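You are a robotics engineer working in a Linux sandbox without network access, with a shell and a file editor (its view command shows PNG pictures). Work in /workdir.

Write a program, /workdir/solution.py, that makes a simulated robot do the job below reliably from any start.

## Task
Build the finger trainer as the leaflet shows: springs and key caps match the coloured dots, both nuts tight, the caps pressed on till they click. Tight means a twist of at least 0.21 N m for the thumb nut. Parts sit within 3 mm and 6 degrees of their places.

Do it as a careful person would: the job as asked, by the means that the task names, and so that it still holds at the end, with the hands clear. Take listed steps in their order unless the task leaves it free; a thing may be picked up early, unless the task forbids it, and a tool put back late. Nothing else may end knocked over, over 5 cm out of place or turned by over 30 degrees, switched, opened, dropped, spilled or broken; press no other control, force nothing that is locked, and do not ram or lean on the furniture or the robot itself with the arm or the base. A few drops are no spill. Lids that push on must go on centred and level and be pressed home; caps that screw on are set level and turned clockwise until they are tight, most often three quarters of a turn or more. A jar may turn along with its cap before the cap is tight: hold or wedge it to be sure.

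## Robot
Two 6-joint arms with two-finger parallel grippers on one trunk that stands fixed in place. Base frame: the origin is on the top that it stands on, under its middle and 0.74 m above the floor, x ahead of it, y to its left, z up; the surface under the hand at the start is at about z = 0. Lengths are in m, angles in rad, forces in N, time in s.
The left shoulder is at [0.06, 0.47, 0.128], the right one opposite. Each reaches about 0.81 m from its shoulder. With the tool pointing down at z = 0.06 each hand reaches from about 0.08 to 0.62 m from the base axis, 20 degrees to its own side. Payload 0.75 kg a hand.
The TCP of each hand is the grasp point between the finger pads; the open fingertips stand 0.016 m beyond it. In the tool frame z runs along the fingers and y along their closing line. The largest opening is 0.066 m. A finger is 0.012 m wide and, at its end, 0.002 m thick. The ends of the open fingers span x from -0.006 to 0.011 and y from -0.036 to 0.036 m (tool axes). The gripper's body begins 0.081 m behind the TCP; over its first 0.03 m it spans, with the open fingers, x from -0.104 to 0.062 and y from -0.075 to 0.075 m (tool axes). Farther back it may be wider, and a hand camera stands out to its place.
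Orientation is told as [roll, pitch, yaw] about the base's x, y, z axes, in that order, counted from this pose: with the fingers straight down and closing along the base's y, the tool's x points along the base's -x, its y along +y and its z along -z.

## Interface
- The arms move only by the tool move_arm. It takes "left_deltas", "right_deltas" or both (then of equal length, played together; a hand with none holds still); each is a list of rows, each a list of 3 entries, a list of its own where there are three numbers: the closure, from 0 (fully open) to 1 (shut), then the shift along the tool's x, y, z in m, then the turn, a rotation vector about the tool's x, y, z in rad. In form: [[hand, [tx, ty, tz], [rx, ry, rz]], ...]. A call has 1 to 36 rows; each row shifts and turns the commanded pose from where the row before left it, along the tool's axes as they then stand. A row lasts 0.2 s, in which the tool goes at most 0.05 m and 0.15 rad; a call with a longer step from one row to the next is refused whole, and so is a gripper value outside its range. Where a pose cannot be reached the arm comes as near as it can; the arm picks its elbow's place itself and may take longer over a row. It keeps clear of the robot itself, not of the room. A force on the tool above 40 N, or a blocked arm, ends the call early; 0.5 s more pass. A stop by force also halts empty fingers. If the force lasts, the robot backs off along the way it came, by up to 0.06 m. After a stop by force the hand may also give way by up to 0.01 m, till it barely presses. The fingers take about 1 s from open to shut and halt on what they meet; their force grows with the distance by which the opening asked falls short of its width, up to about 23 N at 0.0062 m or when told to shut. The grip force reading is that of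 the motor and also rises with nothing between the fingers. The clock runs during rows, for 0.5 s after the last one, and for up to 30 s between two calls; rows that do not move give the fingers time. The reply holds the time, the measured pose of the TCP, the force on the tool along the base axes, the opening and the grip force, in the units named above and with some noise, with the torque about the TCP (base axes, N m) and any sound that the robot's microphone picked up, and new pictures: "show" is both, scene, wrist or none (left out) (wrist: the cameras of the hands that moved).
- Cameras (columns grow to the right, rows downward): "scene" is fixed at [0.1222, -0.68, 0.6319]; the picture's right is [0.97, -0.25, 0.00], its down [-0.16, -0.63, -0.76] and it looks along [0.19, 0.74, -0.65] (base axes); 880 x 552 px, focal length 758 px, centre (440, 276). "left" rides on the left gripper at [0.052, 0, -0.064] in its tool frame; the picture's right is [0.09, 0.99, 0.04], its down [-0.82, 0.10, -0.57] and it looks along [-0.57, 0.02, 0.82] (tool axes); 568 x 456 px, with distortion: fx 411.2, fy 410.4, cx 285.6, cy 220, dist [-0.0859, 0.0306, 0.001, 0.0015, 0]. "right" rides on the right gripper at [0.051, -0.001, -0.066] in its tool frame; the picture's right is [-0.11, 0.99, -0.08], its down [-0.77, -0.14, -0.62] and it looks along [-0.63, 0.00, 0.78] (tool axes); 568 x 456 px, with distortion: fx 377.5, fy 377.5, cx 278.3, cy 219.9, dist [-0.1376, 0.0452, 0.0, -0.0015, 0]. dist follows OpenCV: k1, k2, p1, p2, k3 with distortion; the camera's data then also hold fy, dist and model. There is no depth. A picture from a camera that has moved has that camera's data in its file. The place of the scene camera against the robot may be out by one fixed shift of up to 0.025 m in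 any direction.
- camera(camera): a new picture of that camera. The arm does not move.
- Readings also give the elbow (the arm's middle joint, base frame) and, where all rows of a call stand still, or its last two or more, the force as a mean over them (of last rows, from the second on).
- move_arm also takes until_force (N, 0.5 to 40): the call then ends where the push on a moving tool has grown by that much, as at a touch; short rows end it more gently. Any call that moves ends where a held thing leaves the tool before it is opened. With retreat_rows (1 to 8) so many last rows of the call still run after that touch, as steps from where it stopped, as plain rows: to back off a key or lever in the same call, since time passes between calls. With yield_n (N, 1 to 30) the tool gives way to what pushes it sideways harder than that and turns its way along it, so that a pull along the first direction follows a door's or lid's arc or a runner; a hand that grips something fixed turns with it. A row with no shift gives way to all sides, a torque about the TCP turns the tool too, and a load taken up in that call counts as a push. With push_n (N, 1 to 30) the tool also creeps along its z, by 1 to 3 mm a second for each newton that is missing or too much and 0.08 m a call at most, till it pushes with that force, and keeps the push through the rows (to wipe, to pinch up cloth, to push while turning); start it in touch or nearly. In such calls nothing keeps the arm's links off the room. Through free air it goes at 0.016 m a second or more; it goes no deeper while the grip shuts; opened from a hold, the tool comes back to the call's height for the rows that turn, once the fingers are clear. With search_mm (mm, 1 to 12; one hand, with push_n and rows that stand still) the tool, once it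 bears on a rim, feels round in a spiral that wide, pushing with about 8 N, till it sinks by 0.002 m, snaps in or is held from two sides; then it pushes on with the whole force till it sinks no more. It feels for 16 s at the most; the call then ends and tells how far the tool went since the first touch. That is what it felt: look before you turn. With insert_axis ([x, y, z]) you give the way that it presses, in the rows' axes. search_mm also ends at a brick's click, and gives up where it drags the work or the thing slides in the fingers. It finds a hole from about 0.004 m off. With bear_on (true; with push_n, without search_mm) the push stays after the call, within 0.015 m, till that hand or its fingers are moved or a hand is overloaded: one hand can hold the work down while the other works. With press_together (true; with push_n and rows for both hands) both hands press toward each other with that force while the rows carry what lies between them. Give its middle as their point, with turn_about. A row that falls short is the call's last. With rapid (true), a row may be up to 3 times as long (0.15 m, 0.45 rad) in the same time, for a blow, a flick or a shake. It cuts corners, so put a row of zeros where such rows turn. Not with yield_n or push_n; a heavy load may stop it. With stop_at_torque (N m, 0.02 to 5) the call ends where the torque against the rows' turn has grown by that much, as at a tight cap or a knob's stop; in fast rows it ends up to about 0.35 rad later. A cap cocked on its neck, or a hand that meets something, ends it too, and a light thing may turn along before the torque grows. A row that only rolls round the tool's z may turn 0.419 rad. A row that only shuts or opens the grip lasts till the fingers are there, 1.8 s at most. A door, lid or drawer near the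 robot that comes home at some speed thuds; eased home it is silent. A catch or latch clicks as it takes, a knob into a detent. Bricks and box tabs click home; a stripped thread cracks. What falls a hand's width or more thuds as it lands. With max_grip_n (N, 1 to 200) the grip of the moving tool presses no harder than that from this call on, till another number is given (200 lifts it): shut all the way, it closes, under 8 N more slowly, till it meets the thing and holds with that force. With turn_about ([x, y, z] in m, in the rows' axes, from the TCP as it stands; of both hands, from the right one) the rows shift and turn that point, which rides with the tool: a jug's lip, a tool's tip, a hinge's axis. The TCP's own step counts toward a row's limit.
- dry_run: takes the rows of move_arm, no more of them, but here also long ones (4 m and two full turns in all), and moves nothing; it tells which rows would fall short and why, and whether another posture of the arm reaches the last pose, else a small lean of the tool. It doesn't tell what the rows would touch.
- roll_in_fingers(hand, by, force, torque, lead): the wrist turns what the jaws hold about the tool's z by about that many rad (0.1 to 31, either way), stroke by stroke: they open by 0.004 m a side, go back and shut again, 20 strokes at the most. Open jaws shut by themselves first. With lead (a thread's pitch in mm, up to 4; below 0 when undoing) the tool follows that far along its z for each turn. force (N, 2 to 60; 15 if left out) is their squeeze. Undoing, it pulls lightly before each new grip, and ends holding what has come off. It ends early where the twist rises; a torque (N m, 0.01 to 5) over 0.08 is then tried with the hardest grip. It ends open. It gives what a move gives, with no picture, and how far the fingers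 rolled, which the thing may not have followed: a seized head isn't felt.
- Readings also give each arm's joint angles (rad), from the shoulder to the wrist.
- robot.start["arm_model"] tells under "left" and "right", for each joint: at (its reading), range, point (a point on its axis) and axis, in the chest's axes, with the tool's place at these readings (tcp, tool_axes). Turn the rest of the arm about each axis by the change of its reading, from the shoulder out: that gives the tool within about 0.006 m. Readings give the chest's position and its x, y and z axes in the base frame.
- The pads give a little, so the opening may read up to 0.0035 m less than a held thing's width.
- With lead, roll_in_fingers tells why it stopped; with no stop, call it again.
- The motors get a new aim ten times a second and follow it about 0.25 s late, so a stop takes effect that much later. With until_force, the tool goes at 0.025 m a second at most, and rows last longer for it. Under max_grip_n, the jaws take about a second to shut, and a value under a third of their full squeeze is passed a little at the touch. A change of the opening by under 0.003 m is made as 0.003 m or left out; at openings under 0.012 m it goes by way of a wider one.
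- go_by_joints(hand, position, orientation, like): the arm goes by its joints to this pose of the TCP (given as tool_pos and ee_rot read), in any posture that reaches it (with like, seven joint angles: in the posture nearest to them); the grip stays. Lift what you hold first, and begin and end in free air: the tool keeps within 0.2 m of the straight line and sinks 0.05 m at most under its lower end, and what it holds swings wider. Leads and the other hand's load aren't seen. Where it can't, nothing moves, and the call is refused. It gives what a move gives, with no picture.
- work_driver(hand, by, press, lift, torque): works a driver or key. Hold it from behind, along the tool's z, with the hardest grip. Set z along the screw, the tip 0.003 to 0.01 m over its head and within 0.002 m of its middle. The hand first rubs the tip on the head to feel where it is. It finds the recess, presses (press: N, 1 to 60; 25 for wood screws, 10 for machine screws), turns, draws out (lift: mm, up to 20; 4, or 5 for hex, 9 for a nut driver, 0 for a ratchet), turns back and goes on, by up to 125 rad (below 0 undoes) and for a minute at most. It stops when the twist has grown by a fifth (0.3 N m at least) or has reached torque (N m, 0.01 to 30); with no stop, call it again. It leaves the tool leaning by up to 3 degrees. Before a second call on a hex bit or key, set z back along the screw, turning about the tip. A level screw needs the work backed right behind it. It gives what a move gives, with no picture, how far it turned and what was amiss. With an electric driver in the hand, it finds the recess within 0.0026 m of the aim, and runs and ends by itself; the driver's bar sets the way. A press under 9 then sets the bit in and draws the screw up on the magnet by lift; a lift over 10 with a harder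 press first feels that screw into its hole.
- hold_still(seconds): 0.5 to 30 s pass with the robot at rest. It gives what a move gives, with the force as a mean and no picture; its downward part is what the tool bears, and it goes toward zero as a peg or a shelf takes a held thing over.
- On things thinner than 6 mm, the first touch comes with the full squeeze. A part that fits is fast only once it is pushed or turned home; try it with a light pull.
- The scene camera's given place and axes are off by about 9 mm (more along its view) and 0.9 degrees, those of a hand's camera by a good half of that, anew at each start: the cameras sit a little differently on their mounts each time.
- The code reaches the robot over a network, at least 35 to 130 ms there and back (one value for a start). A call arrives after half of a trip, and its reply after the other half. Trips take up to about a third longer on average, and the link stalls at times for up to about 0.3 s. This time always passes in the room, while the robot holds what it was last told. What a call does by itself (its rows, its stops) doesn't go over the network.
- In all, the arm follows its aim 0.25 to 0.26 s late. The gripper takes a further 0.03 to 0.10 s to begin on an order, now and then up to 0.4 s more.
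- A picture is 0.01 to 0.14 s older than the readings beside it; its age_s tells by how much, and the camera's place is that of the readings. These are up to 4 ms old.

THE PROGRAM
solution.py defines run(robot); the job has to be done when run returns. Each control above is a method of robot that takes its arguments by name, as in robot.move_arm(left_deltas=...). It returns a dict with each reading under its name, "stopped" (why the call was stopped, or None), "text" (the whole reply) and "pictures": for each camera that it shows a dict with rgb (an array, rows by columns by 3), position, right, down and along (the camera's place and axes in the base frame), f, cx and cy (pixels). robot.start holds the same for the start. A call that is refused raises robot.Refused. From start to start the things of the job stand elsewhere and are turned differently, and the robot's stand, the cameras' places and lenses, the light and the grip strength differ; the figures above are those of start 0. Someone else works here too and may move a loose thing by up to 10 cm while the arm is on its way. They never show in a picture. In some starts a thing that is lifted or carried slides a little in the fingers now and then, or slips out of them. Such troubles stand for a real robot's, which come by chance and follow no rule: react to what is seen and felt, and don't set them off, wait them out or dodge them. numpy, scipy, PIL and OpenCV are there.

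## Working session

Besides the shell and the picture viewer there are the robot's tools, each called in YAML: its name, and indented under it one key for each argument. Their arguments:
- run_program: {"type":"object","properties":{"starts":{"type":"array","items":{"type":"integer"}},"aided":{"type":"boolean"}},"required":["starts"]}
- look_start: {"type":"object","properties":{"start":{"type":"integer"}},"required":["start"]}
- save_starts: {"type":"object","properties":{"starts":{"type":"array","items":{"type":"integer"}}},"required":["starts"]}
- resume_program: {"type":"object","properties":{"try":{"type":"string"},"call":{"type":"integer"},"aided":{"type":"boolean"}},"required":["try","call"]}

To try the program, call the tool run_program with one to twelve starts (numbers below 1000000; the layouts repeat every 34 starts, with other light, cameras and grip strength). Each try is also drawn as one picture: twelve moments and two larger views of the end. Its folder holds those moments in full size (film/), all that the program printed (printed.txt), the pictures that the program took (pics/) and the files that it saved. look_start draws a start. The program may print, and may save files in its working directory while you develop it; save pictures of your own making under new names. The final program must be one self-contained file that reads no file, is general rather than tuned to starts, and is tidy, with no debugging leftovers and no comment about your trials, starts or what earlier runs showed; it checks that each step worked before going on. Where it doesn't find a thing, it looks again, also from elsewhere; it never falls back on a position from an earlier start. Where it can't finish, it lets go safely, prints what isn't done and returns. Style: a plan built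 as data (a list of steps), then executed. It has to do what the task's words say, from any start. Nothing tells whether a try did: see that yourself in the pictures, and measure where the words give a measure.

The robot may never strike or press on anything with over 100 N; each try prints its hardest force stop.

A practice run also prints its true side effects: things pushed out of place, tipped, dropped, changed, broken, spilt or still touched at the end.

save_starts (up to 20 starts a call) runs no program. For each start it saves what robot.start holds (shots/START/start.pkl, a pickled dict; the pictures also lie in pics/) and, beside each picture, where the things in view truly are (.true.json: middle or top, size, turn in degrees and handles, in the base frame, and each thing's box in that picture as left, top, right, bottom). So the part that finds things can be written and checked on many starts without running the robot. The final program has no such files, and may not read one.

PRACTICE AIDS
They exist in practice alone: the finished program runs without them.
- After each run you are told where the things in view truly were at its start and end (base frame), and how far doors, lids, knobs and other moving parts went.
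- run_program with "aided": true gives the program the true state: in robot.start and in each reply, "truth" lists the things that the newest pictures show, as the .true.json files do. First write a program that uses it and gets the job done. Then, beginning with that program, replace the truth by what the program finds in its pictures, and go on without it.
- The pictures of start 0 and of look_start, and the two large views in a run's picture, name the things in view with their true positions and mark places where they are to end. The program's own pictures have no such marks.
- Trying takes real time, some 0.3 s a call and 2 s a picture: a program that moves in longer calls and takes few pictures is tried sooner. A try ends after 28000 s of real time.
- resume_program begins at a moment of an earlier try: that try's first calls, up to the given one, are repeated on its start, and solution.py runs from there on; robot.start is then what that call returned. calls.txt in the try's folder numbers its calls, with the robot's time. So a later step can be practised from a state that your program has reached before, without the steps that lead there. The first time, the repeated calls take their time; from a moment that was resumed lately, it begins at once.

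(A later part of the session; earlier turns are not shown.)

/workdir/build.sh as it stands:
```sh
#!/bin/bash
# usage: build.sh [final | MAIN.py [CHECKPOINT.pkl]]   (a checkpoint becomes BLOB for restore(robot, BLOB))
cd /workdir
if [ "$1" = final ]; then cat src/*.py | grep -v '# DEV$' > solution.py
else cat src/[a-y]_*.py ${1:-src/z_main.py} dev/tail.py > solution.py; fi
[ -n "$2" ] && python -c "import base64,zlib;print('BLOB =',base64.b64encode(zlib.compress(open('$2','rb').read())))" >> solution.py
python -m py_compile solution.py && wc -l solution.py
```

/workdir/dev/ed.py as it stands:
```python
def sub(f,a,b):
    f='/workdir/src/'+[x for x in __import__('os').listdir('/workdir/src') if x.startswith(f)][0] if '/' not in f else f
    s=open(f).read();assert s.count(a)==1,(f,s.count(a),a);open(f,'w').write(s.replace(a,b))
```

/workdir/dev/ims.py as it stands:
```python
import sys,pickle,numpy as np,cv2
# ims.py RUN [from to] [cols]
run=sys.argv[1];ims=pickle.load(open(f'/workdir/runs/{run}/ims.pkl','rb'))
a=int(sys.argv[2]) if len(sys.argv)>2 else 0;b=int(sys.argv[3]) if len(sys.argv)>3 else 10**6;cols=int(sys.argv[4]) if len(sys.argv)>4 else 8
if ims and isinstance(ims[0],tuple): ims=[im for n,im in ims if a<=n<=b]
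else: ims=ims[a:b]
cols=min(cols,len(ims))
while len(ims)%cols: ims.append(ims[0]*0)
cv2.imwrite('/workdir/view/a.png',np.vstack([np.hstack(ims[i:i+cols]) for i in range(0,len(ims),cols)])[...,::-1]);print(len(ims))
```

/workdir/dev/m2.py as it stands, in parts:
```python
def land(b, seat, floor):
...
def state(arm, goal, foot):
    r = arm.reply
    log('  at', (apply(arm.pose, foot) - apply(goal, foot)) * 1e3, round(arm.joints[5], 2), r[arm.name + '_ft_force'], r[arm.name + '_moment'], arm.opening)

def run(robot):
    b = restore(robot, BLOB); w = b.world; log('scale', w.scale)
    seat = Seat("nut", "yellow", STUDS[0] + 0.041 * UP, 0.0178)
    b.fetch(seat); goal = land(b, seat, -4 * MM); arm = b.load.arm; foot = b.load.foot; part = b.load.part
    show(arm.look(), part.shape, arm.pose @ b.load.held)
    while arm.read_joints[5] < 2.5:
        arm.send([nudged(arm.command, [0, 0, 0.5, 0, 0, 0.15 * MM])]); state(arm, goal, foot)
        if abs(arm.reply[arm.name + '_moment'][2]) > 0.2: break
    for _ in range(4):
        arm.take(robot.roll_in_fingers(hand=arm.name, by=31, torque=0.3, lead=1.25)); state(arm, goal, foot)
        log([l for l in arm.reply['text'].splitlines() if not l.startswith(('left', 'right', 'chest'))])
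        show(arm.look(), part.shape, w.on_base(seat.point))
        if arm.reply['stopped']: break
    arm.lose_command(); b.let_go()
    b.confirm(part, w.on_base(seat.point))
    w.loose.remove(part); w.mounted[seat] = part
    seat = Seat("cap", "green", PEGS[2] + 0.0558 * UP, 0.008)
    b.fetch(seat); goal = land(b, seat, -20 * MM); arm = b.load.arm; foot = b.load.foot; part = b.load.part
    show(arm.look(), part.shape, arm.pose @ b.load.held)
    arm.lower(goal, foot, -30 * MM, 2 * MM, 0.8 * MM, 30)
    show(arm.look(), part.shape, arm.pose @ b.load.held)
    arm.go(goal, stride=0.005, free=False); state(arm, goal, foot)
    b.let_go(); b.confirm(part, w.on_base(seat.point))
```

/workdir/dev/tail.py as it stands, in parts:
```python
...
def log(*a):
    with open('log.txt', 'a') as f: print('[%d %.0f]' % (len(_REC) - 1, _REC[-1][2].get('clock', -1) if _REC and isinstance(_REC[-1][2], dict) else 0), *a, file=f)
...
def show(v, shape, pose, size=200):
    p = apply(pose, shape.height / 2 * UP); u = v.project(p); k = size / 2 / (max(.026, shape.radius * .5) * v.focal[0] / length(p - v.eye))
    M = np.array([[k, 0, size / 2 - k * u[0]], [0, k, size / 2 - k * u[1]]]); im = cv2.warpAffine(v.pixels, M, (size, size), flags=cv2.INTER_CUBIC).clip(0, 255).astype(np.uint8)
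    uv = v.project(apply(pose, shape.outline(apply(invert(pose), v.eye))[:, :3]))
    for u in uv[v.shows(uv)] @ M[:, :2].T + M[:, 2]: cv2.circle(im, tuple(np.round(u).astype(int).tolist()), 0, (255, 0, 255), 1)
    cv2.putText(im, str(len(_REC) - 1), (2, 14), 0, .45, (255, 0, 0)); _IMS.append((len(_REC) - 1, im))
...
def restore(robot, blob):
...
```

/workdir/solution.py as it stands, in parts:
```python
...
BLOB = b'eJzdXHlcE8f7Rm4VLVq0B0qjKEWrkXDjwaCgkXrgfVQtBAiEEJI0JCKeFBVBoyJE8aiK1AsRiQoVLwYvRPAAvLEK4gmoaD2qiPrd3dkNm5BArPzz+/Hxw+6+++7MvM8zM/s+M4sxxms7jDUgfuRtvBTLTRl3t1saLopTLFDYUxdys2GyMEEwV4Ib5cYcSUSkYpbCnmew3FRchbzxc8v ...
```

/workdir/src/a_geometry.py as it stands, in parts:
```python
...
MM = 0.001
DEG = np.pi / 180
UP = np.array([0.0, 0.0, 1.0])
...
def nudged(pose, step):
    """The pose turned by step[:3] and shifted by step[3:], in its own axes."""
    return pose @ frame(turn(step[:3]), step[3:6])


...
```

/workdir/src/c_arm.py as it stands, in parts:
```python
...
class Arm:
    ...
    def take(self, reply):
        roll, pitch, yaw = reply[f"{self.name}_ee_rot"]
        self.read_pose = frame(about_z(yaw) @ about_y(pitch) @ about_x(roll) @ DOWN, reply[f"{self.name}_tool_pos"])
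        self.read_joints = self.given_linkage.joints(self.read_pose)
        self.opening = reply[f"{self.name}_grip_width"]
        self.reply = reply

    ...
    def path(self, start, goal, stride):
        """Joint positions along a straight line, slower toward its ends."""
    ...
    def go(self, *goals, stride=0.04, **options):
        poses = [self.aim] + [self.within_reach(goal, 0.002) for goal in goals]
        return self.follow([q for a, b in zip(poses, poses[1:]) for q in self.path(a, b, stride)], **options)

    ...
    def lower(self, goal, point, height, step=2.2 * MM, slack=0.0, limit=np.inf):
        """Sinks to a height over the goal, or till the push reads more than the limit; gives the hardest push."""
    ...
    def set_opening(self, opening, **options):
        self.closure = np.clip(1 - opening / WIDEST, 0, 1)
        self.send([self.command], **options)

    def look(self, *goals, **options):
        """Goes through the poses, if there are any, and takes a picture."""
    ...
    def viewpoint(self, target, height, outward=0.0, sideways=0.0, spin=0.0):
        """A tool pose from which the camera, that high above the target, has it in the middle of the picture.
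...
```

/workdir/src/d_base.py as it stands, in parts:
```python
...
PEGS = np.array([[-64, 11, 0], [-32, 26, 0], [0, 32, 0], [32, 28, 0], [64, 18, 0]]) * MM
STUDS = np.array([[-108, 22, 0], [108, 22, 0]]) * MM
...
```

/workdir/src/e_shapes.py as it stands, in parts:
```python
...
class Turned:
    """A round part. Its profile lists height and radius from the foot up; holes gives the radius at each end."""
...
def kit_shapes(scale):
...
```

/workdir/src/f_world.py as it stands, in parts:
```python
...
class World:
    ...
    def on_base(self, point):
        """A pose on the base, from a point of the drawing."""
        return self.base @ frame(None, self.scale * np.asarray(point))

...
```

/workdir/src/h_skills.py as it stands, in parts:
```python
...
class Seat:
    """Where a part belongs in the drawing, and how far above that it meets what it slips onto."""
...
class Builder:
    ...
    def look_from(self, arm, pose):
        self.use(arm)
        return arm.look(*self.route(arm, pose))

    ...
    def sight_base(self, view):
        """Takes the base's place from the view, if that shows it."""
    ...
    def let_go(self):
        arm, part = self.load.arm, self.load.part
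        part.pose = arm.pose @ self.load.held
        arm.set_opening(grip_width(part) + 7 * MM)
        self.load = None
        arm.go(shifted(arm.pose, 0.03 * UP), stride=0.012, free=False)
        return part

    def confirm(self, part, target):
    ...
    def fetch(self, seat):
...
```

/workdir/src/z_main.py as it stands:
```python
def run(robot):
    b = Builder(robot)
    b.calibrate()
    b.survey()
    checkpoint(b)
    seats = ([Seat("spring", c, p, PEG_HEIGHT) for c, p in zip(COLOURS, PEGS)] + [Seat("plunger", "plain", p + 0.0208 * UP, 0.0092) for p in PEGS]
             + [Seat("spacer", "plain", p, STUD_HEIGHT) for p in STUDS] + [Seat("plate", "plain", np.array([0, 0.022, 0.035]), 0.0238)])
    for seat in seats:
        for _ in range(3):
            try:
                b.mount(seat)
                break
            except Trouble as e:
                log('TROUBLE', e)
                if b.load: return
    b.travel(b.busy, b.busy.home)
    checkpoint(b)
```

View /workdir/start0/pics/000_scene.png

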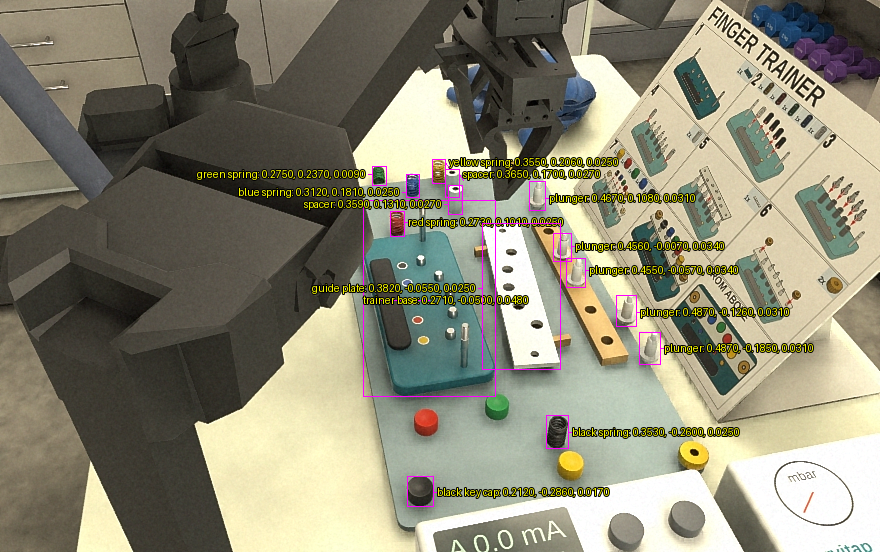

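```bash
cd /workdir && ls runs/015_start15 runs/014_start15 && cat runs/015_start15/printed.txt | head -50; dev/lg 015_start15 0 100 | head -80; python - <<'E'
import json
t=json.load(open('shots/15/pics/000_scene.true.json')) if __import__('os').path.exists('shots/15/pics/000_scene.true.json') else None
print(t)
E
```

```text
runs/014_start15:
calls.txt
ck478.pkl
ck48.pkl
film
film.png
ims.pkl
log.txt
pics
printed.txt
rec.pkl
solution.py

runs/015_start15:
calls.txt
film
film.png
ims.pkl
log.txt
pics
printed.txt
rec.pkl
solution.py
Traceback (most recent call last):
  File "solution.py", line 1466, in run
    try: _run(_Recorder(robot))
         ~~~~^^^^^^^^^^^^^^^^^^
  File "solution.py", line 1403, in run
    b.confirm(part, w.on_base(seat.point))
    ~~~~~~~~~^^^^^^^^^^^^^^^^^^^^^^^^^^^^^
  File "solution.py", line 1338, in confirm
    raise Trouble(f"the {part.kind} did not stay where it was put")
<run_path>.Trouble: the nut did not stay where it was put

[0 674] scale 1.0781256179840453
[0 674] MOVE nut yellow left [427.76 145.78 10.13] tilt 0 pitch 0 cost 0.5 
[2 679] hover [0.27 -0.18 -0 -0.31 0.26 -0.04] 0.78 0.71 102
[11 687] gripped 0.0273 0.0287 33.1 [1.71 -4.31 2.42 0.44 0.01 0.83]
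[13 693] in hand [1.33 -47.47 0 2.87 0.51 -2.92] 0.66 0.46 79 0.0273
[13 693] base [-0.17 0.04 0.19 -0.32 -0.06 0.06] 0.6 13
[28 705] at [0.92 0.21 16.16] 0.74 [1.3, -0.6, 6.2] [0.04, -0.02, 0.03] 0.0273
[29 706] at [1.89 0.55 15.94] 1.23 [4.6, -3.8, 8.1] [0.02, 0.02, 0.01] 0.0273
[30 708] at [1.2 2.09 16.08] 1.74 [3.6, -2.0, 10.4] [-0.08, -0.12, 0.05] 0.027
[31 709] at [1.19 3.64 16.14] 2.24 [6.5, -4.8, 9.9] [0.11, 0.02, 0.03] 0.027
[32 710] at [1.94 5.08 16.3 ] 2.74 [5.1, -2.3, 8.1] [-0.08, -0.06, 0.04] 0.027
[33 730] STOPPED the grip shut on nothing
[33 730] at [0.85 6.29 19.06] 3.1 [1.6, -2.7, 0.9] [0.12, 0.06, -0.01] 0.0
[33 730] ['clock: 729.6', 'fingers rolled: 0.0', 'strokes: 0', 'stopped: the grip shut on nothing']
[39 740] placed [3.15 3.27 -0 -1.02 -0.64 -0.58] 0.12 0.0 103
[39 740] Traceback (most recent call last):
[39 740] cpu 2.330983912
{'time_s': 0.0, 'things': [{'name': 'trainer base', 'centre': [0.242, -0.034, 0.043], 'size': [0.269, 0.119, 0.083], 'yaw': -87.0, 'tilt': 0, 'foot_top_z': [0.002, 0.085], 'box': [366, 269, 540, 383]}, {'name': 'black spring', 'centre': [0.323, 0.167, 0.018], 'size': [0.02, 0.02, 0.032], 'yaw': 147.0, 'tilt': 0, 'foot_top_z': [0.002, 0.034], 'box': [314, 304, 329, 322]}, {'name': 'plunger', 'centre': [0.436, 0.084, 0.028], 'size': [0.024, 0.024, 0.046], 'yaw': 171.0, 'tilt': 0, 'foot_top_z': [0.005, 0.052], 'box': [346, 231, 360, 248]}, {'name': 'blue spring', 'centre': [0.243, 0.229, 0.018], 'size': [0.02, 0.02, 0.032], 'yaw': -46.0, 'tilt': 0, 'foot_top_z': [0.002, 0.034], 'box': [288, 360, 303, 377]}, {'name': 'plunger', 'centre': [0.439, 0.03, 0.028], 'size': [0.024, 0.024, 0.046], 'yaw': -55.0, 'tilt': 0, 'foot_top_z': [0.005, 0.052], 'box': [376, 221, 389, 239]}, {'name': 'green spring', 'centre': [0.292, 0.222, 0.018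], 'size': [0.02, 0.02, 0.032], 'yaw': -87.0, 'tilt': 0, 'foot_top_z': [0.002, 0.034], 'box': [285, 331, 300, 348]}, {'name': 'plunger', 'centre': [0.442, -0.023, 0.028], 'size': [0.024, 0.024, 0.046], 'yaw': -104.0, 'tilt': 0, 'foot_top_z': [0.005, 0.052], 'box': [405, 212, 419, 229]}, {'name': 'red spring', 'centre': [0.307, 0.09, 0.018], 'size': [0.02, 0.02, 0.032], 'yaw': -115.0, 'tilt': 0, 'foot_top_z': [0.002, 0.034], 'box': [362, 300, 376, 317]}, {'name': 'plunger', 'centre': [0.445, -0.077, 0.028], 'size': [0.024, 0.024, 0.046], 'yaw': 37.0, 'tilt': 0, 'foot_top_z': [0.005, 0.052], 'box': [434, 202, 448, 220]}, {'name': 'yellow spring', 'centre': [0.198, 0.204, 0.018], 'size': [0.02, 0.02, 0.032], 'yaw': 22.0, 'tilt': 0, 'foot_top_z': [0.002, 0.034], 'box': [310, 381, 325, 398]}, {'name': 'plunger', 'centre': [0.48, -0.122, 0.025], 'size': [0.024, 0.024, 0.046], 'yaw': -109.0, 'tilt': 0, 'foot_top_z': [0.002, 0.048], 'box': [452, 180, 466, 197]}, {'name': 'guide plate', 'centre': [0.365, -0.03, 0.018], 'size': [0.263, 0.052, 0.006], 'yaw': 94.0, 'tilt': 0, 'foot_top_z': [0.015, 0.021], 'box': [350, 222, 506, 299]}, {'name': 'spacer', 'centre': [0.341, 0.238, 0.021], 'size': [0.019, 0.019, 0.038], 'yaw': -151.0, 'tilt': 0, 'foot_top_z': [0.002, 0.04], 'box': [268, 305, 285, 324]}, {'name': 'spacer', 'centre': [0.327, -0.274, 0.021], 'size': [0.019, 0.019, 0.038], 'yaw': 156.0, 'tilt': 0, 'foot_top_z': [0.002, 0.04], 'box': [564, 230, 578, 250]}, {'name': 'black key cap', 'centre': [0.225, -0.311, 0.01], 'size': [0.026, 0.026, 0.015], 'yaw': 138.0, 'tilt': 0, 'foot_top_z': [0.002, 0.017], 'box': [604, 280, 621, 297]}, {'name': 'blue key cap', 'centre': [0.343, -0.211, 0.01], 'size': [0.026, 0.026, 0.015], 'yaw': 50.0, 'tilt': 0, 'foot_top_z': [0.002, 0.017], 'box':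 [524, 236, 540, 253]}]}
```

```bash
cd /workdir && python - <<'E'
import json,glob,collections
import numpy as np
for s in range(34):
    T={}
    for f in glob.glob(f'shots/{s}/pics/*.true.json'):
        for t in json.load(open(f))['things']:
            if 'centre' in t: T[t['name'],tuple(t['centre'])]=t
    sc=[t['size'][0]/.25 for t in T.values() if t['name']=='trainer base']
    print(s,np.round(sc,3),[(np.round(np.array(t['size'])/sc[0]*1e3,1).tolist(),t['tilt'],t['centre']) for t in T.values() if 'nut' in t['name']], [(t['name'],t['tilt']) for t in T.values() if t.get('tilt',0)>5])
E
cat dev/t10.py dev/t12.py dev/par 2>/dev/null; ls dev; cat par 2>/dev/null
```

```text
0 [0.992] [] [('green spring', 90), ('blue key cap', 84)]
1 [0.956] [] [('red spring', 90)]
2 [1.032] [] []
3 [1.056] [] [('plunger', 80)]
4 [1.016] [] [('plunger', 56)]
5 [0.988] [] [('yellow spring', 90)]
6 [0.968] [] [('plunger', 54)]
7 [1.056] [] [('plunger', 73)]
8 [0.968] [] [('plunger', 74)]
9 [0.996] [] [('plunger', 98)]
10 [1.048] [] []
11 [0.956] [] [('black spring', 90), ('yellow spring', 90)]
12 [1.076] [] []
13 [1.032] [] []
14 [0.972] [] [('plunger', 65)]
15 [1.076] [] []
16 [0.924] [] [('plunger', 77), ('plunger', 63)]
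17 [1.036] [] []
18 [1.06] [] []
19 [1.004] [] [('spacer', 90)]
20 [0.972] [] [('plunger', 54), ('plunger', 64)]
21 [0.944] [] [('plunger', 68), ('plunger', 62)]
22 [0.944] [] [('plunger', 63)]
23 [0.956] [] [('plunger', 54)]
24 [1.044] [] [('plunger', 90)]
25 [0.992] [] [('blue spring', 90)]
26 [1.052] [] [('plunger', 83), ('plunger', 81)]
27 [1.076] [] [('plunger', 103)]
28 [0.948] [] [('plunger', 74), ('plunger', 66)]
29 [1.02] [] []
30 [1.04] [] []
31 [0.968] [] [('plunger', 54)]
32 [0.992] [] []
33 [0.972] [] []
from data import *
QUIET[0]=True
for s in sorted(RUNS)[int(sys.argv[1])::2]:
    arms,b,sc,V,C,T=survey(s);t0=time.time();w=World(b,sc);F=w.edge_field(V);w.find_furniture(F);w.find_parts(F)
    tb=[t for t in T if 'trainer' in t['name']][0];X=frame(b[:3,:3],[*b[:2,3],w.mat_top])@invert(frame(about_z(tb['yaw']*DEG),[*tb['centre'][:2],tb['foot_top_z'][0]]))
    bad=[]
    for t in T:
        k=t['name'].split()[-1]
        if k=='base':continue
        c=[p for p in w.loose if p.kind==k and (k not in('cap','spring') or p.colour in t['name'])]
        p=min(c,key=lambda p:length(p.middle-apply(X,t['centre'])),default=None)
        if not p or length(p.middle-apply(X,t['centre']))>.006: bad.append(t['name'])
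        elif t['tilt']>5: bad.append('ok %s %d/%d %.2f'%(k,t['tilt'],np.degrees(np.arccos(p.pose[2,2])),p.merit))
    print(s,'%.0fs'%(time.time()-t0),np.array([w.mat.merit,w.rack.merit,w.loose[0].merit,min(p.merit for p in w.loose if p.pose[2,2]>.9)]),dict(w.missing()),bad,[(p.kind,p.colour,int(np.degrees(np.arccos(p.pose[2,2]))),round(float(p.merit),2),np.array(getattr(p,'shade',0))) for p in w.loose if p.kind in('cap','nut') and (p.pose[2,2]<.99 or p.merit<(.7 if p.kind=='cap' else .55) or getattr(p,'shade',[1])[0]<.9)],'rej',[(p.kind,round(float(p.merit),2)) for p in w.rejected[:2]],flush=True)
    pickle.dump(w,open(f'world{s}.pkl','wb'))
from data import *
QUIET[0]=True
for s in sorted(RUNS)[int(sys.argv[1])::2]:
    arms,b,sc,V,C,T=survey(s);w=pickle.load(open(f'world{s}.pkl','rb'));out=[];t0=time.time()
    steps=[('spring',c,p) for c,p in zip(COLOURS,PEGS)]+[('plunger','plain',p+.0208*UP) for p in PEGS]+[('spacer','plain',p) for p in STUDS]+[('plate','plain',np.array([0,.022,.035]))]+[('nut','yellow',p+.05*UP) for p in STUDS]+[('cap',c,p+.0558*UP) for c,p in zip(COLOURS,PEGS)]
    for k,c,p in steps:
        seat=w.on_base(p);P=[x for x in w.loose if (x.kind,x.colour)==(k,c)]
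        if not P: continue
        part=min(P,key=lambda x:length(x.middle-seat[:3,3]));m=next_move(w,arms,part,seat);ph=np.degrees(np.arccos(-m.grasp[2,2]*.99999))
        if m.cost>2.5 or m.target is not seat: out.append('%s%s %s %d %.1f%s'%(k[:3],'L'*int(part.pose[2,2]<.9),m.arm.name[0],ph+.5,m.cost,'' if m.target is seat else ' R%d'%np.degrees(np.arccos(m.target[2,2]))))
        w.loose.remove(part);part.pose=seat;w.mounted.append(part)
    print(s,'%.0fs'%(time.time()-t0),out,flush=True)
#!/bin/bash
export OMP_NUM_THREADS=1 OPENBLAS_NUM_THREADS=1; python $1 0 & python $1 1; wait
cache0.pkl
cache1.pkl
cache11.pkl
cache14.pkl
cache16.pkl
cache19.pkl
cache20.pkl
cache3.pkl
cache4.pkl
cache5.pkl
cache6.pkl
cache7.pkl
cache8.pkl
cache9.pkl
cal.pkl
cam.py
cand0.pkl
cand1.pkl
cmds.py
data.py
e1.py
ed.py
finger.py
finger2.py
geo.py
ims.py
inst.pkl
kfit.py
kfit2.py
kin.py
lag.py
lg
load.py
m1.py
m2.py
mont.py
par
poses.pkl
t1.py
t10.py
t11.py
t12.py
t13.py
t14.py
t15.py
t16.py
t17.py
t2.py
t3.py
t4.py
t5.py
t6.py
t7.py
t8.py
t9.py
tail.py
truth.py
world0.pkl
world1.pkl
world11.pkl
world14.pkl
world16.pkl
world19.pkl
world20.pkl
world3.pkl
world4.pkl
world5.pkl
world6.pkl
world7.pkl
world8.pkl
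world9.pkl
```

```bash
cd /workdir && python - <<'E'
import sys;sys.path.insert(0,'dev')
from ed import sub
sub('e','Turned([(0, 13.3), (14.7, 13.3)], (4.05, 4.05), scale)','Turned([(0, 7.9), (4.2, 7.9), (4.2, 13.2), (14.2, 13.2)], (4.2, 4.2), scale)')
sub('g','REVERSIBLE = ("spring", "spacer", "nut")','REVERSIBLE = ("spring", "spacer")')
sub('b','fit.merit + 0.04 * (fit is rough[0])','fit.merit + 0.12 * (fit is rough[0])')
E
sed -i 's/b = restore(robot, BLOB); w = b.world; log(.scale., w.scale)/b = restore(robot, BLOB); w = b.world; w.shapes = kit_shapes(w.scale)\n    for p in w.parts: p.shape = w.shapes[p.kind]/' dev/m2.py && ./build.sh dev/m2.py runs/014_start15/ck478.pkl
```

```text
1470 solution.py
```

resume_program:
  try: "014_start15"
  call: 478

```text
start 15: the program ran to its end; ended at 934 s after 43 calls; force stops 0; side effects: none; picture: runs/016_start15/film.png
truly, at the start (base frame, m): trainer base middle [0.242, -0.034, 0.043], turned -87.0 degrees; black spring middle [0.323, 0.167, 0.018], turned 147.0 degrees; plunger middle [0.436, 0.084, 0.028], turned 171.0 degrees; blue spring middle [0.243, 0.229, 0.018], turned -46.0 degrees; plunger middle [0.439, 0.03, 0.028], turned -55.0 degrees; green spring middle [0.292, 0.222, 0.018], turned -87.0 degrees; plunger middle [0.442, -0.023, 0.028], turned -104.0 degrees; red spring middle [0.307, 0.09, 0.018], turned -115.0 degrees; plunger middle [0.445, -0.077, 0.028], turned 37.0 degrees; yellow spring middle [0.198, 0.204, 0.018], turned 22.0 degrees; plunger middle [0.48, -0.122, 0.025], turned -109.0 degrees; guide plate middle [0.365, -0.03, 0.018], turned 94.0 degrees; spacer middle [0.341, 0.238, 0.021], turned -151.0 degrees; spacer middle [0.327, -0.274, 0.021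], turned 156.0 degrees; black key cap middle [0.225, -0.311, 0.01], turned 138.0 degrees; blue key cap middle [0.343, -0.211, 0.01], turned 50.0 degrees
truly, at the end (base frame, m): trainer base middle [0.233, -0.034, 0.043], turned -83.0 degrees; black spring middle [0.236, 0.036, 0.038], turned 103.0 degrees; plunger middle [0.261, -0.1, 0.067], turned 121.0 degrees; plunger middle [0.236, 0.035, 0.067], turned -76.0 degrees; plunger middle [0.257, 0.003, 0.067], turned -37.0 degrees; plunger middle [0.267, -0.029, 0.067], turned 124.0 degrees; plunger middle [0.267, -0.064, 0.067], turned -42.0 degrees; guide plate middle [0.257, -0.031, 0.062], turned -82.0 degrees; spacer middle [0.241, 0.084, 0.04], turned -44.0 degrees; spacer middle [0.271, -0.147, 0.04], turned 120.0 degrees; black key cap middle [0.225, -0.311, 0.01], turned 138.0 degrees; blue key cap middle [0.342, -0.211, 0.01], turned 51.0 degrees; green key cap middle [0.305, -0.215, 0.01], turned 132.0 degrees; red key cap middle [0.422, -0.2, 0.01], turned -30.0 degrees; yellow key cap middle [0.289, -0.266, 0.01], turned 116.0 degrees; thumb nut middle [0.242, 0.084, 0.079], turned 66.0 degrees
Traceback (most recent call last):
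  File "solution.py", line 1467, in run
    try: _run(_Recorder(robot))
         ~~~~^^^^^^^^^^^^^^^^^^
  File "solution.py", line 1404, in run
    b.confirm(part, w.on_base(seat.point))
    ~~~~~~~~~^^^^^^^^^^^^^^^^^^^^^^^^^^^^^
  File "solution.py", line 1338, in confirm
    raise Trouble(f"the {part.kind} did not stay where it was put")
<run_path>.Trouble: the nut did not stay where it was put
```

```bash
cd /workdir; dev/lg 016_start15 0 100 -s; python dev/ims.py 016_start15
```

```text
[0 674] MOVE nut yellow left [427.76 145.78 9.86] tilt 0 pitch 0 cost 0.5 
[2 679] hover [0.22 -0.08 -0 0.07 0.14 -0.02] 0.84 0.78 100
[4 682] sink [0.55 -0.06 13.61] [1 -7 -0] 3.5
[5 682] sink [-0.2 -0.34 11.19] [3 -7 0] 4.4
[6 683] sink [-0.11 -0.29 9 ] [3 -9 0] 4.0
[7 684] sink [0 -0.47 6.11] [3 -9 1] 3.7
[8 685] sink [-0.55 -0.66 3.71] [3 -7 3] 3.2
[9 686] sink [-0.66 -0.58 0.43] [2 -3 4] 2.3
[10 687] gripped 0.0273 0.0285 32.5 [-1.3 -2.28 4.29 1.07 0.04 0.83]
[12 692] in hand [-1.75 27.22 0 -0.68 0.05 0.54] 0.79 0.7 73 0.0273
[12 692] base [-0.33 0.07 -1 -0.74 -0 0.1 ] 0.38 17
[14 694] sink [-0.26 0.16 31.93] [4 7 -4] 3.6
[15 695] sink [-0.17 0.21 29.54] [3 3 1] 3.8
[16 696] sink [-0.06 0.12 27.54] [3 1 2] 2.8
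[17 697] sink [-0.17 0.15 25.74] [3 1 2] 2.2
[18 697] sink [-0.07 0.05 22.35] [4 5 0] 2.4
[19 698] sink [-0.31 0.26 20.46] [4 5 0] 2.6
[20 699] sink [-0.28 0.24 20.06] [4 3 1] 3.5
[21 700] sink [-0.2 0.18 19.26] [4 3 1] 3.4
[22 700] sink [0.14 -0.17 16.85] [5 5 1] 3.7
[23 701] sink [0.07 -0.24 15.07] [4 7 1] 4.8
[24 702] sink [0.31 -0.29 13.37] [4 5 1] 4.4
[25 703] sink [0.48 -0.31 10.38] [4 7 -0] 3.4
[26 704] sink [-0.02 -0.15 9.29] [3 8 2] 12.9
[28 705] at [-0.11 -0.1 9.1 ] 0.74 [-0.5, 0.3, 4.5] [0.25, 0.36, 0.06] 0.0273
[29 706] at [-0.1 -0.01 8.89] 1.25 [0.9, 0.0, 4.5] [0.35, 0.35, 0.01] 0.0273
[30 708] at [0.1 0.09 8.69] 1.74 [1.3, -1.2, 6.9] [0.38, 0.23, 0.07] 0.0273
[31 709] at [0.1 0.05 8.5 ] 2.24 [2.1, -1.8, 6.0] [0.18, 0.22, 0.04] 0.0273
[32 710] at [0.12 0.02 8.39] 2.75 [2.2, -2.3, 11.3] [0.25, 0.16, 0.04] 0.027
[33 774] at [-0.16 -0.2 11.25] 2.7 [0.0, 0.5, 0.9] [0.11, 0.07, 0.0] 0.0432
[33 774] ['clock: 774.0', 'fingers rolled: 6.824', 'strokes: 7']
[35 851] at [-2.08 0.35 4.5 ] 2.68 [1.4, -1.2, 0.9] [0.16, 0.12, -0.01] 0.066
[35 851] ['clock: 851.3', 'fingers rolled: 4.835', 'strokes: 4']
[37 918] STOPPED the grip shut on nothing
[37 918] at [5.43 2.44 -2.08] 2.95 [3.1, 5.7, 4.2] [-0.32, 0.09, -0.01] 0.0434
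[37 918] ['clock: 918.2', 'fingers rolled: 3.142', 'strokes: 2', 'stopped: the grip shut on nothing']
[43 934] placed [0.33 -0.34 -0 -0.09 0.38 0.01] 0.04 0.0 99
[43 934] Traceback (most recent call last):
[43 934] cpu 1.926401328
7
```

View /workdir/view/a.png

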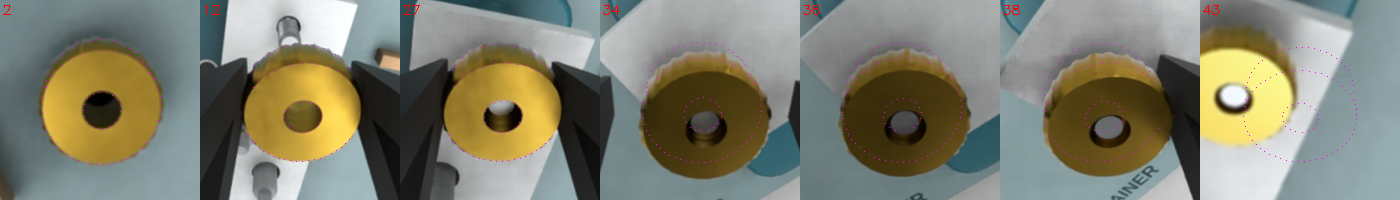

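```bash
cd /workdir && python - <<'E'
import re
s=open('dev/m2.py').read()
head=s[:s.index('def run(robot)')]
open('dev/m2.py','w').write(head+'''
def roll(arm, angle, rest=0, **options):
    n = int(abs(angle) / 0.41) + 1
    rows = [[float(arm.closure), [0, 0, 0], [0, 0, float(angle / n)]]] * n + [[float(arm.closure), [0, 0, 0], [0, 0, 0]]] * rest
    arm.take(arm.robot.move_arm(**{f"{arm.name}_deltas": rows}, **options))
    arm.command = nudged(arm.command, [0, 0, angle, 0, 0, 0])

def truth(arm):
    log('    truth', [{k: v for k, v in t.items() if k not in ('box', 'size')} for t in arm.reply.get('truth', []) if 'nut' in t['name'] or 'base' in t['name'] or 'green key' in t['name']])

def run(robot):
    b = restore(robot, BLOB); w = b.world; w.shapes = kit_shapes(w.scale)
    for p in w.parts: p.shape = w.shapes[p.kind]
    seat = Seat("nut", "yellow", STUDS[0] + 0.041 * UP, 0.0178)
    b.fetch(seat); goal = land(b, seat, -4 * MM); arm = b.load.arm; foot = b.load.foot; part = b.load.part
    width = arm.opening
    roll(arm, 2.9 - arm.read_joints[5], 3); state(arm, goal, foot); log(arm.reply['text'])
    for k in range(9):
        arm.set_opening(width + 8 * MM)
        if k == 0: arm.lower(goal, foot, 1.5 * MM)
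        roll(arm, -2.9 - arm.read_joints[5], 3); state(arm, goal, foot)
        arm.set_opening(0, max_grip_n=6); state(arm, goal, foot); log('    grip', arm.reply[arm.name + '_grasp_force'])
        roll(arm, 2.9 - arm.read_joints[5] - (k % 2), 3, show='wrist'); state(arm, goal, foot); truth(arm)
        show(arm.look(), part.shape, w.on_base(seat.point))
    arm.set_opening(width + 8 * MM)
    roll(arm, -1 - arm.read_joints[5])
    arm.set_opening(0, max_grip_n=200); state(arm, goal, foot)
    for k in range(24):
        roll(arm, 0.025, 3, **({'show': 'wrist'} if k % 4 == 3 else {})); state(arm, goal, foot)
        if k % 4 == 3: truth(arm)
    b.let_go()
    arm.closure = 0
    b.sight_base(b.look_from(arm, arm.viewpoint(w.base[:3, 3], 0.2, 25 * DEG)))
    try: b.confirm(part, w.on_base(seat.point)); w.loose.remove(part)
    except Trouble as e: log(e)
    w.mounted[seat] = part
    seat = Seat("cap", "green", PEGS[2] + 0.0558 * UP, 0.008)
    b.fetch(seat); goal = land(b, seat, -20 * MM); arm = b.load.arm; foot = b.load.foot; part = b.load.part
    show(arm.look(), part.shape, arm.pose @ b.load.held)
    arm.lower(goal, foot, -30 * MM, 2 * MM, 0.8 * MM, 30)
    show(arm.look(), part.shape, arm.pose @ b.load.held)
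    arm.go(goal, stride=0.005, free=False); state(arm, goal, foot)
    b.let_go(); b.confirm(part, w.on_base(seat.point)); truth(arm)
''')
E
./build.sh dev/m2.py runs/014_start15/ck478.pkl
```

```text
1489 solution.py
```

resume_program:
  try: "014_start15"
  call: 478
  aided: true

```text
start 15: the program ran to its end; ended at 863 s after 113 calls; force stops 2, the hardest at 51 N; side effects: ft plate is still touched; picture: runs/017_start15/film.png
truly, at the start (base frame, m): trainer base middle [0.242, -0.034, 0.043], turned -87.0 degrees; black spring middle [0.323, 0.167, 0.018], turned 147.0 degrees; plunger middle [0.436, 0.084, 0.028], turned 171.0 degrees; blue spring middle [0.243, 0.229, 0.018], turned -46.0 degrees; plunger middle [0.439, 0.03, 0.028], turned -55.0 degrees; green spring middle [0.292, 0.222, 0.018], turned -87.0 degrees; plunger middle [0.442, -0.023, 0.028], turned -104.0 degrees; red spring middle [0.307, 0.09, 0.018], turned -115.0 degrees; plunger middle [0.445, -0.077, 0.028], turned 37.0 degrees; yellow spring middle [0.198, 0.204, 0.018], turned 22.0 degrees; plunger middle [0.48, -0.122, 0.025], turned -109.0 degrees; guide plate middle [0.365, -0.03, 0.018], turned 94.0 degrees; spacer middle [0.341, 0.238, 0.021], turned -151.0 degrees; spacer middle [0.327, -0.274, 0.021], turned 156.0 degrees; black key cap middle [0.225, -0.311, 0.01], turned 138.0 degrees; blue key cap middle [0.343, -0.211, 0.01], turned 50.0 degrees
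truly, at the end (base frame, m): trainer base middle [0.243, -0.065, 0.043], turned -87.0 degrees; black spring middle [0.251, 0.005, 0.038], turned 99.0 degrees; plunger middle [0.265, -0.132, 0.067], turned 115.0 degrees; plunger middle [0.251, 0.005, 0.067], turned -82.0 degrees; plunger middle [0.269, -0.029, 0.067], turned -41.0 degrees; plunger middle [0.277, -0.063, 0.067], turned 119.0 degrees; plunger middle [0.275, -0.097, 0.067], turned -47.0 degrees; guide plate middle [0.267, -0.064, 0.062], turned -86.0 degrees; spacer middle [0.273, -0.179, 0.04], turned 116.0 degrees; black key cap middle [0.225, -0.311, 0.01], turned 138.0 degrees; blue key cap middle [0.342, -0.211, 0.01], turned 50.0 degrees; green key cap middle [0.305, -0.215, 0.01], turned 132.0 degrees; red key cap middle [0.423, -0.2, 0.01], turned -30.0 degrees; yellow key cap middle [0.289, -0.266, 0.01], turned 116.0 degrees; thumb nut middle [0.26, 0.053, 0.073], turned -5.0 degrees; thumb nut middle [0.388, -0.282, 0.01], turned 97.0 degrees
_Recorder(robot))
         ~~~~^^^^^^^^^^^^^^^^^^
  File "solution.py", line 1426, in run
    b.fetch(seat); goal = land(b, seat, -20 * MM); arm = b.load.arm; foot = b.load.foot; part = b.load.part
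    ~~~~~~~^^^^^^
  File "solution.py", line 1355, in fetch
    self.pick(part, move)
    ~~~~~~~~~^^^^^^^^^^^^
  File "solution.py", line 1266, in pick
    arm.lower(tool, PAD, 0, 2.6 * MM)
    ~~~~~~~~~^^^^^^^^^^^^^^^^^^^^^^^^
  File "solution.py", line 556, in lower
    raise Trouble(f"the {self.name} arm was stopped on its way down")
<run_path>.Trouble: the right arm was stopped on its way down
```

```bash
cd /workdir; dev/lg 017_start15 26 200 | sed "s/'name': //g; s/'centre': //g; s/'foot_top_z'//g; s/'tilt': 0,//g" | cut -c1-260 | grep -v '^right\|^chest'; python dev/ims.py 017_start15
```

```text
left_grasp_force: 32.8
[32 716] at [0.07 4.6 -1.46] -2.87 [1.9, -1.5, 2.7] [0.08, 0.06, -0.04] 0.0351
[33 717] at [-1.45 4.31 -1.47] -2.87 [-0.3, 0.3, 1.6] [-0.07, 0.0, 0.02] 0.0268
[33 717] grip 8.0
[34 721] at [-4 3.75 -1.51] 2.93 [-2.4, 3.4, -0.7] [0.03, 0.07, 0.06] 0.0255
[34 721] truth [{'trainer base', [0.242, -0.033, 0.043], 'yaw': -86.0,  : [0.002, 0.085]}, {'green key cap', [0.305, -0.215, 0.01], 'yaw': 132.0,  : [0.002, 0.017]}, {'thumb nut', [0.258, 0.084, 0.081], 'yaw': -118.0,  : [0.073, 0.089]}, {'thumb nut', [0.388, 
[37 726] at [-1.14 5.84 -1.47] -2.86 [-4.1, 7.5, -1.7] [-0.21, -0.08, -0.02] 0.0354
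[38 727] at [-2.69 4.76 -1.3 ] -2.86 [-3.0, 3.8, 1.5] [-0.01, 0.09, 0.0] 0.027
[38 727] grip 12.8
[39 730] STOPPED stopped in row 9 (left hand): the held thing left the tool; the commanded pose is now the measured one
[39 730] at [-1.99 -1.36 -0.98] 0.3 [0.3, -0.9, -0.4] [0.01, 0.05, -0.01] 0.0255
[39 730] truth [{'trainer base', [0.241, -0.033, 0.043], 'yaw': -86.0,  : [0.002, 0.085]}, {'green key cap', [0.305, -0.215, 0.01], 'yaw': 132.0,  : [0.002, 0.017]}, {'thumb nut', [0.257, 0.085, 0.08], 'yaw': 77.0,  : [0.072, 0.089]}, {'thumb nut', [0.388, -0.
[42 734] at [-1.67 1.25 -1.03] -2.86 [2.0, -1.7, 0.9] [0.03, 0.07, 0.0] 0.0356
[43 736] at [-2.6 0.87 -1.09] -2.86 [-1.0, 0.5, 1.0] [0.03, -0.05, 0.0] 0.0255
[43 736] grip 6.3
[44 740] at [-2.88 1.65 -1.33] 2.93 [-1.5, 3.4, -0.1] [-0.11, -0.04, 0.06] 0.0257
[44 740] truth [{'trainer base', [0.241, -0.033, 0.043], 'yaw': -86.0,  : [0.002, 0.085]}, {'green key cap', [0.305, -0.215, 0.01], 'yaw': 132.0,  : [0.002, 0.017]}, {'thumb nut', [0.257, 0.085, 0.079], 'yaw': 107.0,  : [0.071, 0.087]}, {'thumb nut', [0.388, -
[47 746] at [-1.52 2.61 -1.2 ] -2.86 [1.2, -2.1, 1.6] [-0.01, 0.08, 0.03] 0.0359
[48 747] at [-2.74 2.35 -1.25] -2.86 [-0.5, -0.7, -0.2] [0.04, 0.03, -0.03] 0.0278
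[48 747] grip 6.7
[49 750] at [-10.92 0.41 -1.28] 1.92 [-6.2, 2.8, 0.9] [0.5, 0.25, 0.19] 0.0278
[49 750] truth [{'trainer base', [0.241, -0.033, 0.043], 'yaw': -86.0,  : [0.002, 0.085]}, {'green key cap', [0.305, -0.215, 0.01], 'yaw': 132.0,  : [0.002, 0.017]}, {'thumb nut', [0.257, 0.085, 0.078], 'yaw': 178.0,  : [0.07, 0.086]}, {'thumb nut', [0.388, -0
[52 755] at [-2.22 2.53 -1.24] -2.85 [-1.5, 3.3, -1.1] [-0.18, -0.07, -0.01] 0.0348
[53 757] at [-2.41 2.43 -1.24] -2.85 [0.7, -0.9, 1.7] [0.05, 0.07, 0.04] 0.0289
[53 757] grip 6.4
[54 761] at [-2.99 2.51 -1.34] 2.93 [-1.0, 1.2, -0.1] [0.13, 0.08, 0.09] 0.0286
[54 761] truth [{'trainer base', [0.241, -0.033, 0.043], 'yaw': -86.0,  : [0.002, 0.085]}, {'green key cap', [0.305, -0.215, 0.01], 'yaw': 132.0,  : [0.002, 0.017]}, {'thumb nut', [0.257, 0.085, 0.077], 'yaw': -154.0,  : [0.069, 0.085]}, {'thumb nut', [0.388, 
[57 766] at [-1.91 1.46 -1.14] -2.86 [1.9, -3.3, 1.2] [0.16, 0.13, -0.01] 0.0356
[58 768] at [-2.93 2.26 -1.25] -2.86 [-1.0, 0.6, 1.5] [0.03, 0.06, 0.03] 0.0283
[58 768] grip 7.9
[59 771] at [-3.22 1.55 -1.19] 1.92 [-1.1, 3.9, 0.9] [0.08, 0.13, 0.05] 0.0278
[59 771] truth [{'trainer base', [0.241, -0.033, 0.043], 'yaw': -86.0,  : [0.002, 0.085]}, {'green key cap', [0.305, -0.215, 0.01], 'yaw': 132.0,  : [0.002, 0.017]}, {'thumb nut', [0.257, 0.085, 0.076], 'yaw': -59.0,  : [0.068, 0.084]}, {'thumb nut', [0.388, -
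[62 776] at [-1.99 2.55 -1.13] -2.86 [0.7, -0.6, 0.2] [0.17, 0.14, -0.01] 0.0356
[63 777] at [-2.79 2.45 -1.13] -2.86 [-0.3, 0.6, 2.1] [0.08, 0.08, -0.01] 0.0276
[63 777] grip 6.4
[64 782] at [-2.93 2.17 -1.12] 2.93 [1.2, 0.2, 0.4] [0.02, 0.12, 0.03] 0.0278
[64 782] truth [{'trainer base', [0.241, -0.033, 0.043], 'yaw': -86.0,  : [0.002, 0.085]}, {'green key cap', [0.305, -0.215, 0.01], 'yaw': 132.0,  : [0.002, 0.017]}, {'thumb nut', [0.257, 0.085, 0.075], 'yaw': -27.0,  : [0.067, 0.083]}, {'thumb nut', [0.388, -
[67 787] at [-2.6 2.11 -0.93] -2.86 [0.1, 0.7, -0.2] [-0.03, 0.01, 0.0] 0.0356
[68 788] at [-2.8 1.9 -0.93] -2.86 [0.8, -1.4, -0.3] [0.18, 0.12, -0.03] 0.0294
[68 788] grip 8.4
[69 792] at [-3.14 1.51 -1.3 ] 1.93 [1.4, -1.8, 2.1] [0.14, 0.15, 0.07] 0.0278
[69 792] truth [{'trainer base', [0.241, -0.033, 0.043], 'yaw': -86.0,  : [0.002, 0.085]}, {'green key cap', [0.305, -0.215, 0.01], 'yaw': 132.0,  : [0.002, 0.017]}, {'thumb nut', [0.257, 0.085, 0.074], 'yaw': 75.0,  : [0.066, 0.082]}, {'thumb nut', [0.388, -0
[72 796] at [-2.42 3.43 -1.03] -2.86 [-2.5, 4.3, -1.1] [0.05, 0.03, -0.05] 0.0356
[73 798] at [-2.84 3 -0.95] -2.86 [-1.9, 3.8, -0.3] [-0.05, 0.02, 0.0] 0.0278
[73 798] grip 6.2
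[74 802] STOPPED stopped in row 15 (left hand): the held thing left the tool; the commanded pose is now the measured one
[74 802] at [6.3 -3.02 3.02] 2.62 [2.5, -2.6, 1.6] [0.14, 0.09, -0.01] 0.0
[74 802] truth [{'trainer base', [0.237, -0.03, 0.043], 'yaw': -84.0,  : [0.002, 0.085]}, {'green key cap', [0.305, -0.215, 0.01], 'yaw': 132.0,  : [0.002, 0.017]}, {'thumb nut', [0.248, 0.088, 0.074], 'yaw': -2.0,  : [0.065, 0.082]}, {'thumb nut', [0.388, -0.
[78 808] at [9.99 -0.74 2.55] -0.96 [-2.4, 5.7, -1.6] [0.25, 0.05, -0.09] 0.0
[79 809] at [10.19 -1.29 3.06] -0.94 [-3.4, 7.1, -2.9] [-0.15, -0.13, 0.0] 0.0
[80 811] at [9.94 -1.52 2.93] -0.92 [-2.8, 5.4, -1.9] [-0.03, -0.09, 0.01] 0.0
[81 812] at [10.36 -2.01 3.34] -0.89 [-0.5, 1.7, 0.6] [0.23, 0.08, 0.02] 0.0
[82 813] at [10.36 -2.15 3.35] -0.87 [-0.9, 0.6, 0.7] [0.22, 0.07, -0.01] 0.0
[82 813] truth [{'trainer base', [0.242, -0.065, 0.043], 'yaw': -87.0,  : [0.002, 0.085]}, {'green key cap', [0.305, -0.215, 0.01], 'yaw': 132.0,  : [0.002, 0.017]}, {'thumb nut', [0.259, 0.053, 0.074], 'yaw': -6.0,  : [0.065, 0.082]}, {'thumb nut', [0.388, -0
[83 815] at [10.33 -2.29 3.34] -0.84 [-0.4, 1.4, 0.8] [0.17, 0.04, -0.01] 0.0
[84 816] at [10.33 -2.43 3.35] -0.81 [-0.3, 1.0, 0.9] [0.23, 0.08, 0.01] 0.0
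[85 818] at [10.32 -2.59 3.44] -0.79 [-0.2, 2.0, 0.9] [0.19, 0.03, -0.02] 0.0
[86 819] at [10.31 -2.74 3.44] -0.77 [-0.6, 1.4, -0.3] [0.2, 0.01, -0.02] 0.0
[86 819] truth [{'trainer base', [0.242, -0.065, 0.043], 'yaw': -87.0,  : [0.002, 0.085]}, {'green key cap', [0.305, -0.215, 0.01], 'yaw': 132.0,  : [0.002, 0.017]}, {'thumb nut', [0.259, 0.053, 0.074], 'yaw': -6.0,  : [0.065, 0.082]}, {'thumb nut', [0.388, -0
[87 820] at [10.09 -2.87 3.54] -0.74 [-0.5, 1.0, 1.1] [0.2, 0.07, -0.01] 0.0
[88 822] at [10.18 -3.37 3.55] -0.72 [1.8, -2.9, 1.0] [0.2, 0.04, 0.03] 0.0
[89 823] at [10.23 -3.25 3.58] -0.7 [-1.3, 1.7, -1.5] [-0.2, -0.05, 0.04] 0.0
[90 824] at [9.97 -3.42 3.56] -0.67 [0.8, -0.1, -0.1] [0.08, -0.02, 0.0] 0.0
[90 824] truth [{'trainer base', [0.242, -0.065, 0.043], 'yaw': -87.0,  : [0.002, 0.085]}, {'green key cap', [0.305, -0.215, 0.01], 'yaw': 132.0,  : [0.002, 0.017]}, {'thumb nut', [0.259, 0.053, 0.074], 'yaw': -6.0,  : [0.065, 0.082]}, {'thumb nut', [0.388, -0
[91 826] at [9.95 -3.66 3.56] -0.64 [0.8, -1.1, 1.4] [0.19, 0.05, -0.01] 0.0
[92 827] at [10.02 -3.59 3.6 ] -0.62 [-2.1, 1.1, -0.3] [-0.21, -0.08, 0.07] 0.0
[93 828] at [9.89 -3.72 3.6 ] -0.6 [1.4, -3.0, 1.4] [0.16, 0.0, -0.01] 0.0
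[94 830] at [9.62 -4.31 3.57] -0.57 [2.1, -4.1, 2.1] [0.18, 0.15, 0.0] 0.0
[94 830] truth [{'trainer base', [0.242, -0.065, 0.043], 'yaw': -87.0,  : [0.002, 0.085]}, {'green key cap', [0.305, -0.215, 0.01], 'yaw': 132.0,  : [0.002, 0.017]}, {'thumb nut', [0.259, 0.053, 0.074], 'yaw': -6.0,  : [0.065, 0.082]}, {'thumb nut', [0.388, -0
[95 831] at [9.87 -3.9 3.6 ] -0.55 [-2.2, 4.7, -1.7] [-0.2, -0.06, 0.06] 0.0
[96 833] at [9.6 -4.05 3.58] -0.52 [1.1, -1.3, 1.7] [0.19, 0.08, 0.01] 0.0
[97 834] at [9.58 -4.3 3.58] -0.49 [0.8, -1.1, 2.0] [0.21, 0.04, 0.0] 0.0
[98 835] at [9.69 -3.35 3.59] -0.47 [-0.1, 1.3, -1.6] [-0.12, -0.02, 0.06] 0.0
[98 835] truth [{'trainer base', [0.242, -0.065, 0.043], 'yaw': -87.0,  : [0.002, 0.085]}, {'green key cap', [0.305, -0.215, 0.01], 'yaw': 132.0,  : [0.002, 0.017]}, {'thumb nut', [0.259, 0.053, 0.074], 'yaw': -6.0,  : [0.065, 0.082]}, {'thumb nut', [0.388, -0
[99 837] at [9.55 -3.48 3.58] -0.44 [-0.6, 1.5, -0.2] [0.17, 0.02, 0.02] 0.0
[100 838] at [9.53 -3.62 3.58] -0.42 [-0.2, 2.4, -0.3] [0.18, 0.03, 0.01] 0.0
[101 840] at [9.42 -3.76 3.6 ] -0.39 [0.6, -0.2, 0.7] [0.12, 0.06, 0.0] 0.0
[102 841] at [9.38 -3.81 3.59] -0.37 [0.2, -0.8, 0.8] [0.09, 0.04, -0.01] 0.0
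[102 841] truth [{'trainer base', [0.242, -0.065, 0.043], 'yaw': -87.0,  : [0.002, 0.085]}, {'green key cap', [0.305, -0.215, 0.01], 'yaw': 132.0,  : [0.002, 0.017]}, {'thumb nut', [0.259, 0.053, 0.074], 'yaw': -6.0,  : [0.065, 0.082]}, {'thumb nut', [0.388, -
[106 849] base [0 0 0 0 0 0] 0.0 17
[108 853] placed [-2.84 10.62 0.02 1.16 0.58 0.29] 0.12 0.0 96
[108 853] the nut did not stay where it was put
[108 853] MOVE cap green right [304.17 -214.19 10.18] tilt 0 pitch -20 cost 0.8 
[110 860] hover [-0.03 0.03 -0 0.12 -0.32 -0.03] 0.82 0.77 61
[111 861] STOPPED stopped in row 4 (right hand): the force on the tool passed its limit at 51 N (the readings are from after the stop); the commanded pose is now the measured one
[113 863] STOPPED stopped in row 1 (right hand): the force on the tool passed its limit at 40 N (the readings are from after the stop); the commanded pose is now the measured one
[113 863] Traceback (most recent call last):
[113 863] cpu 3.340525973
16
```

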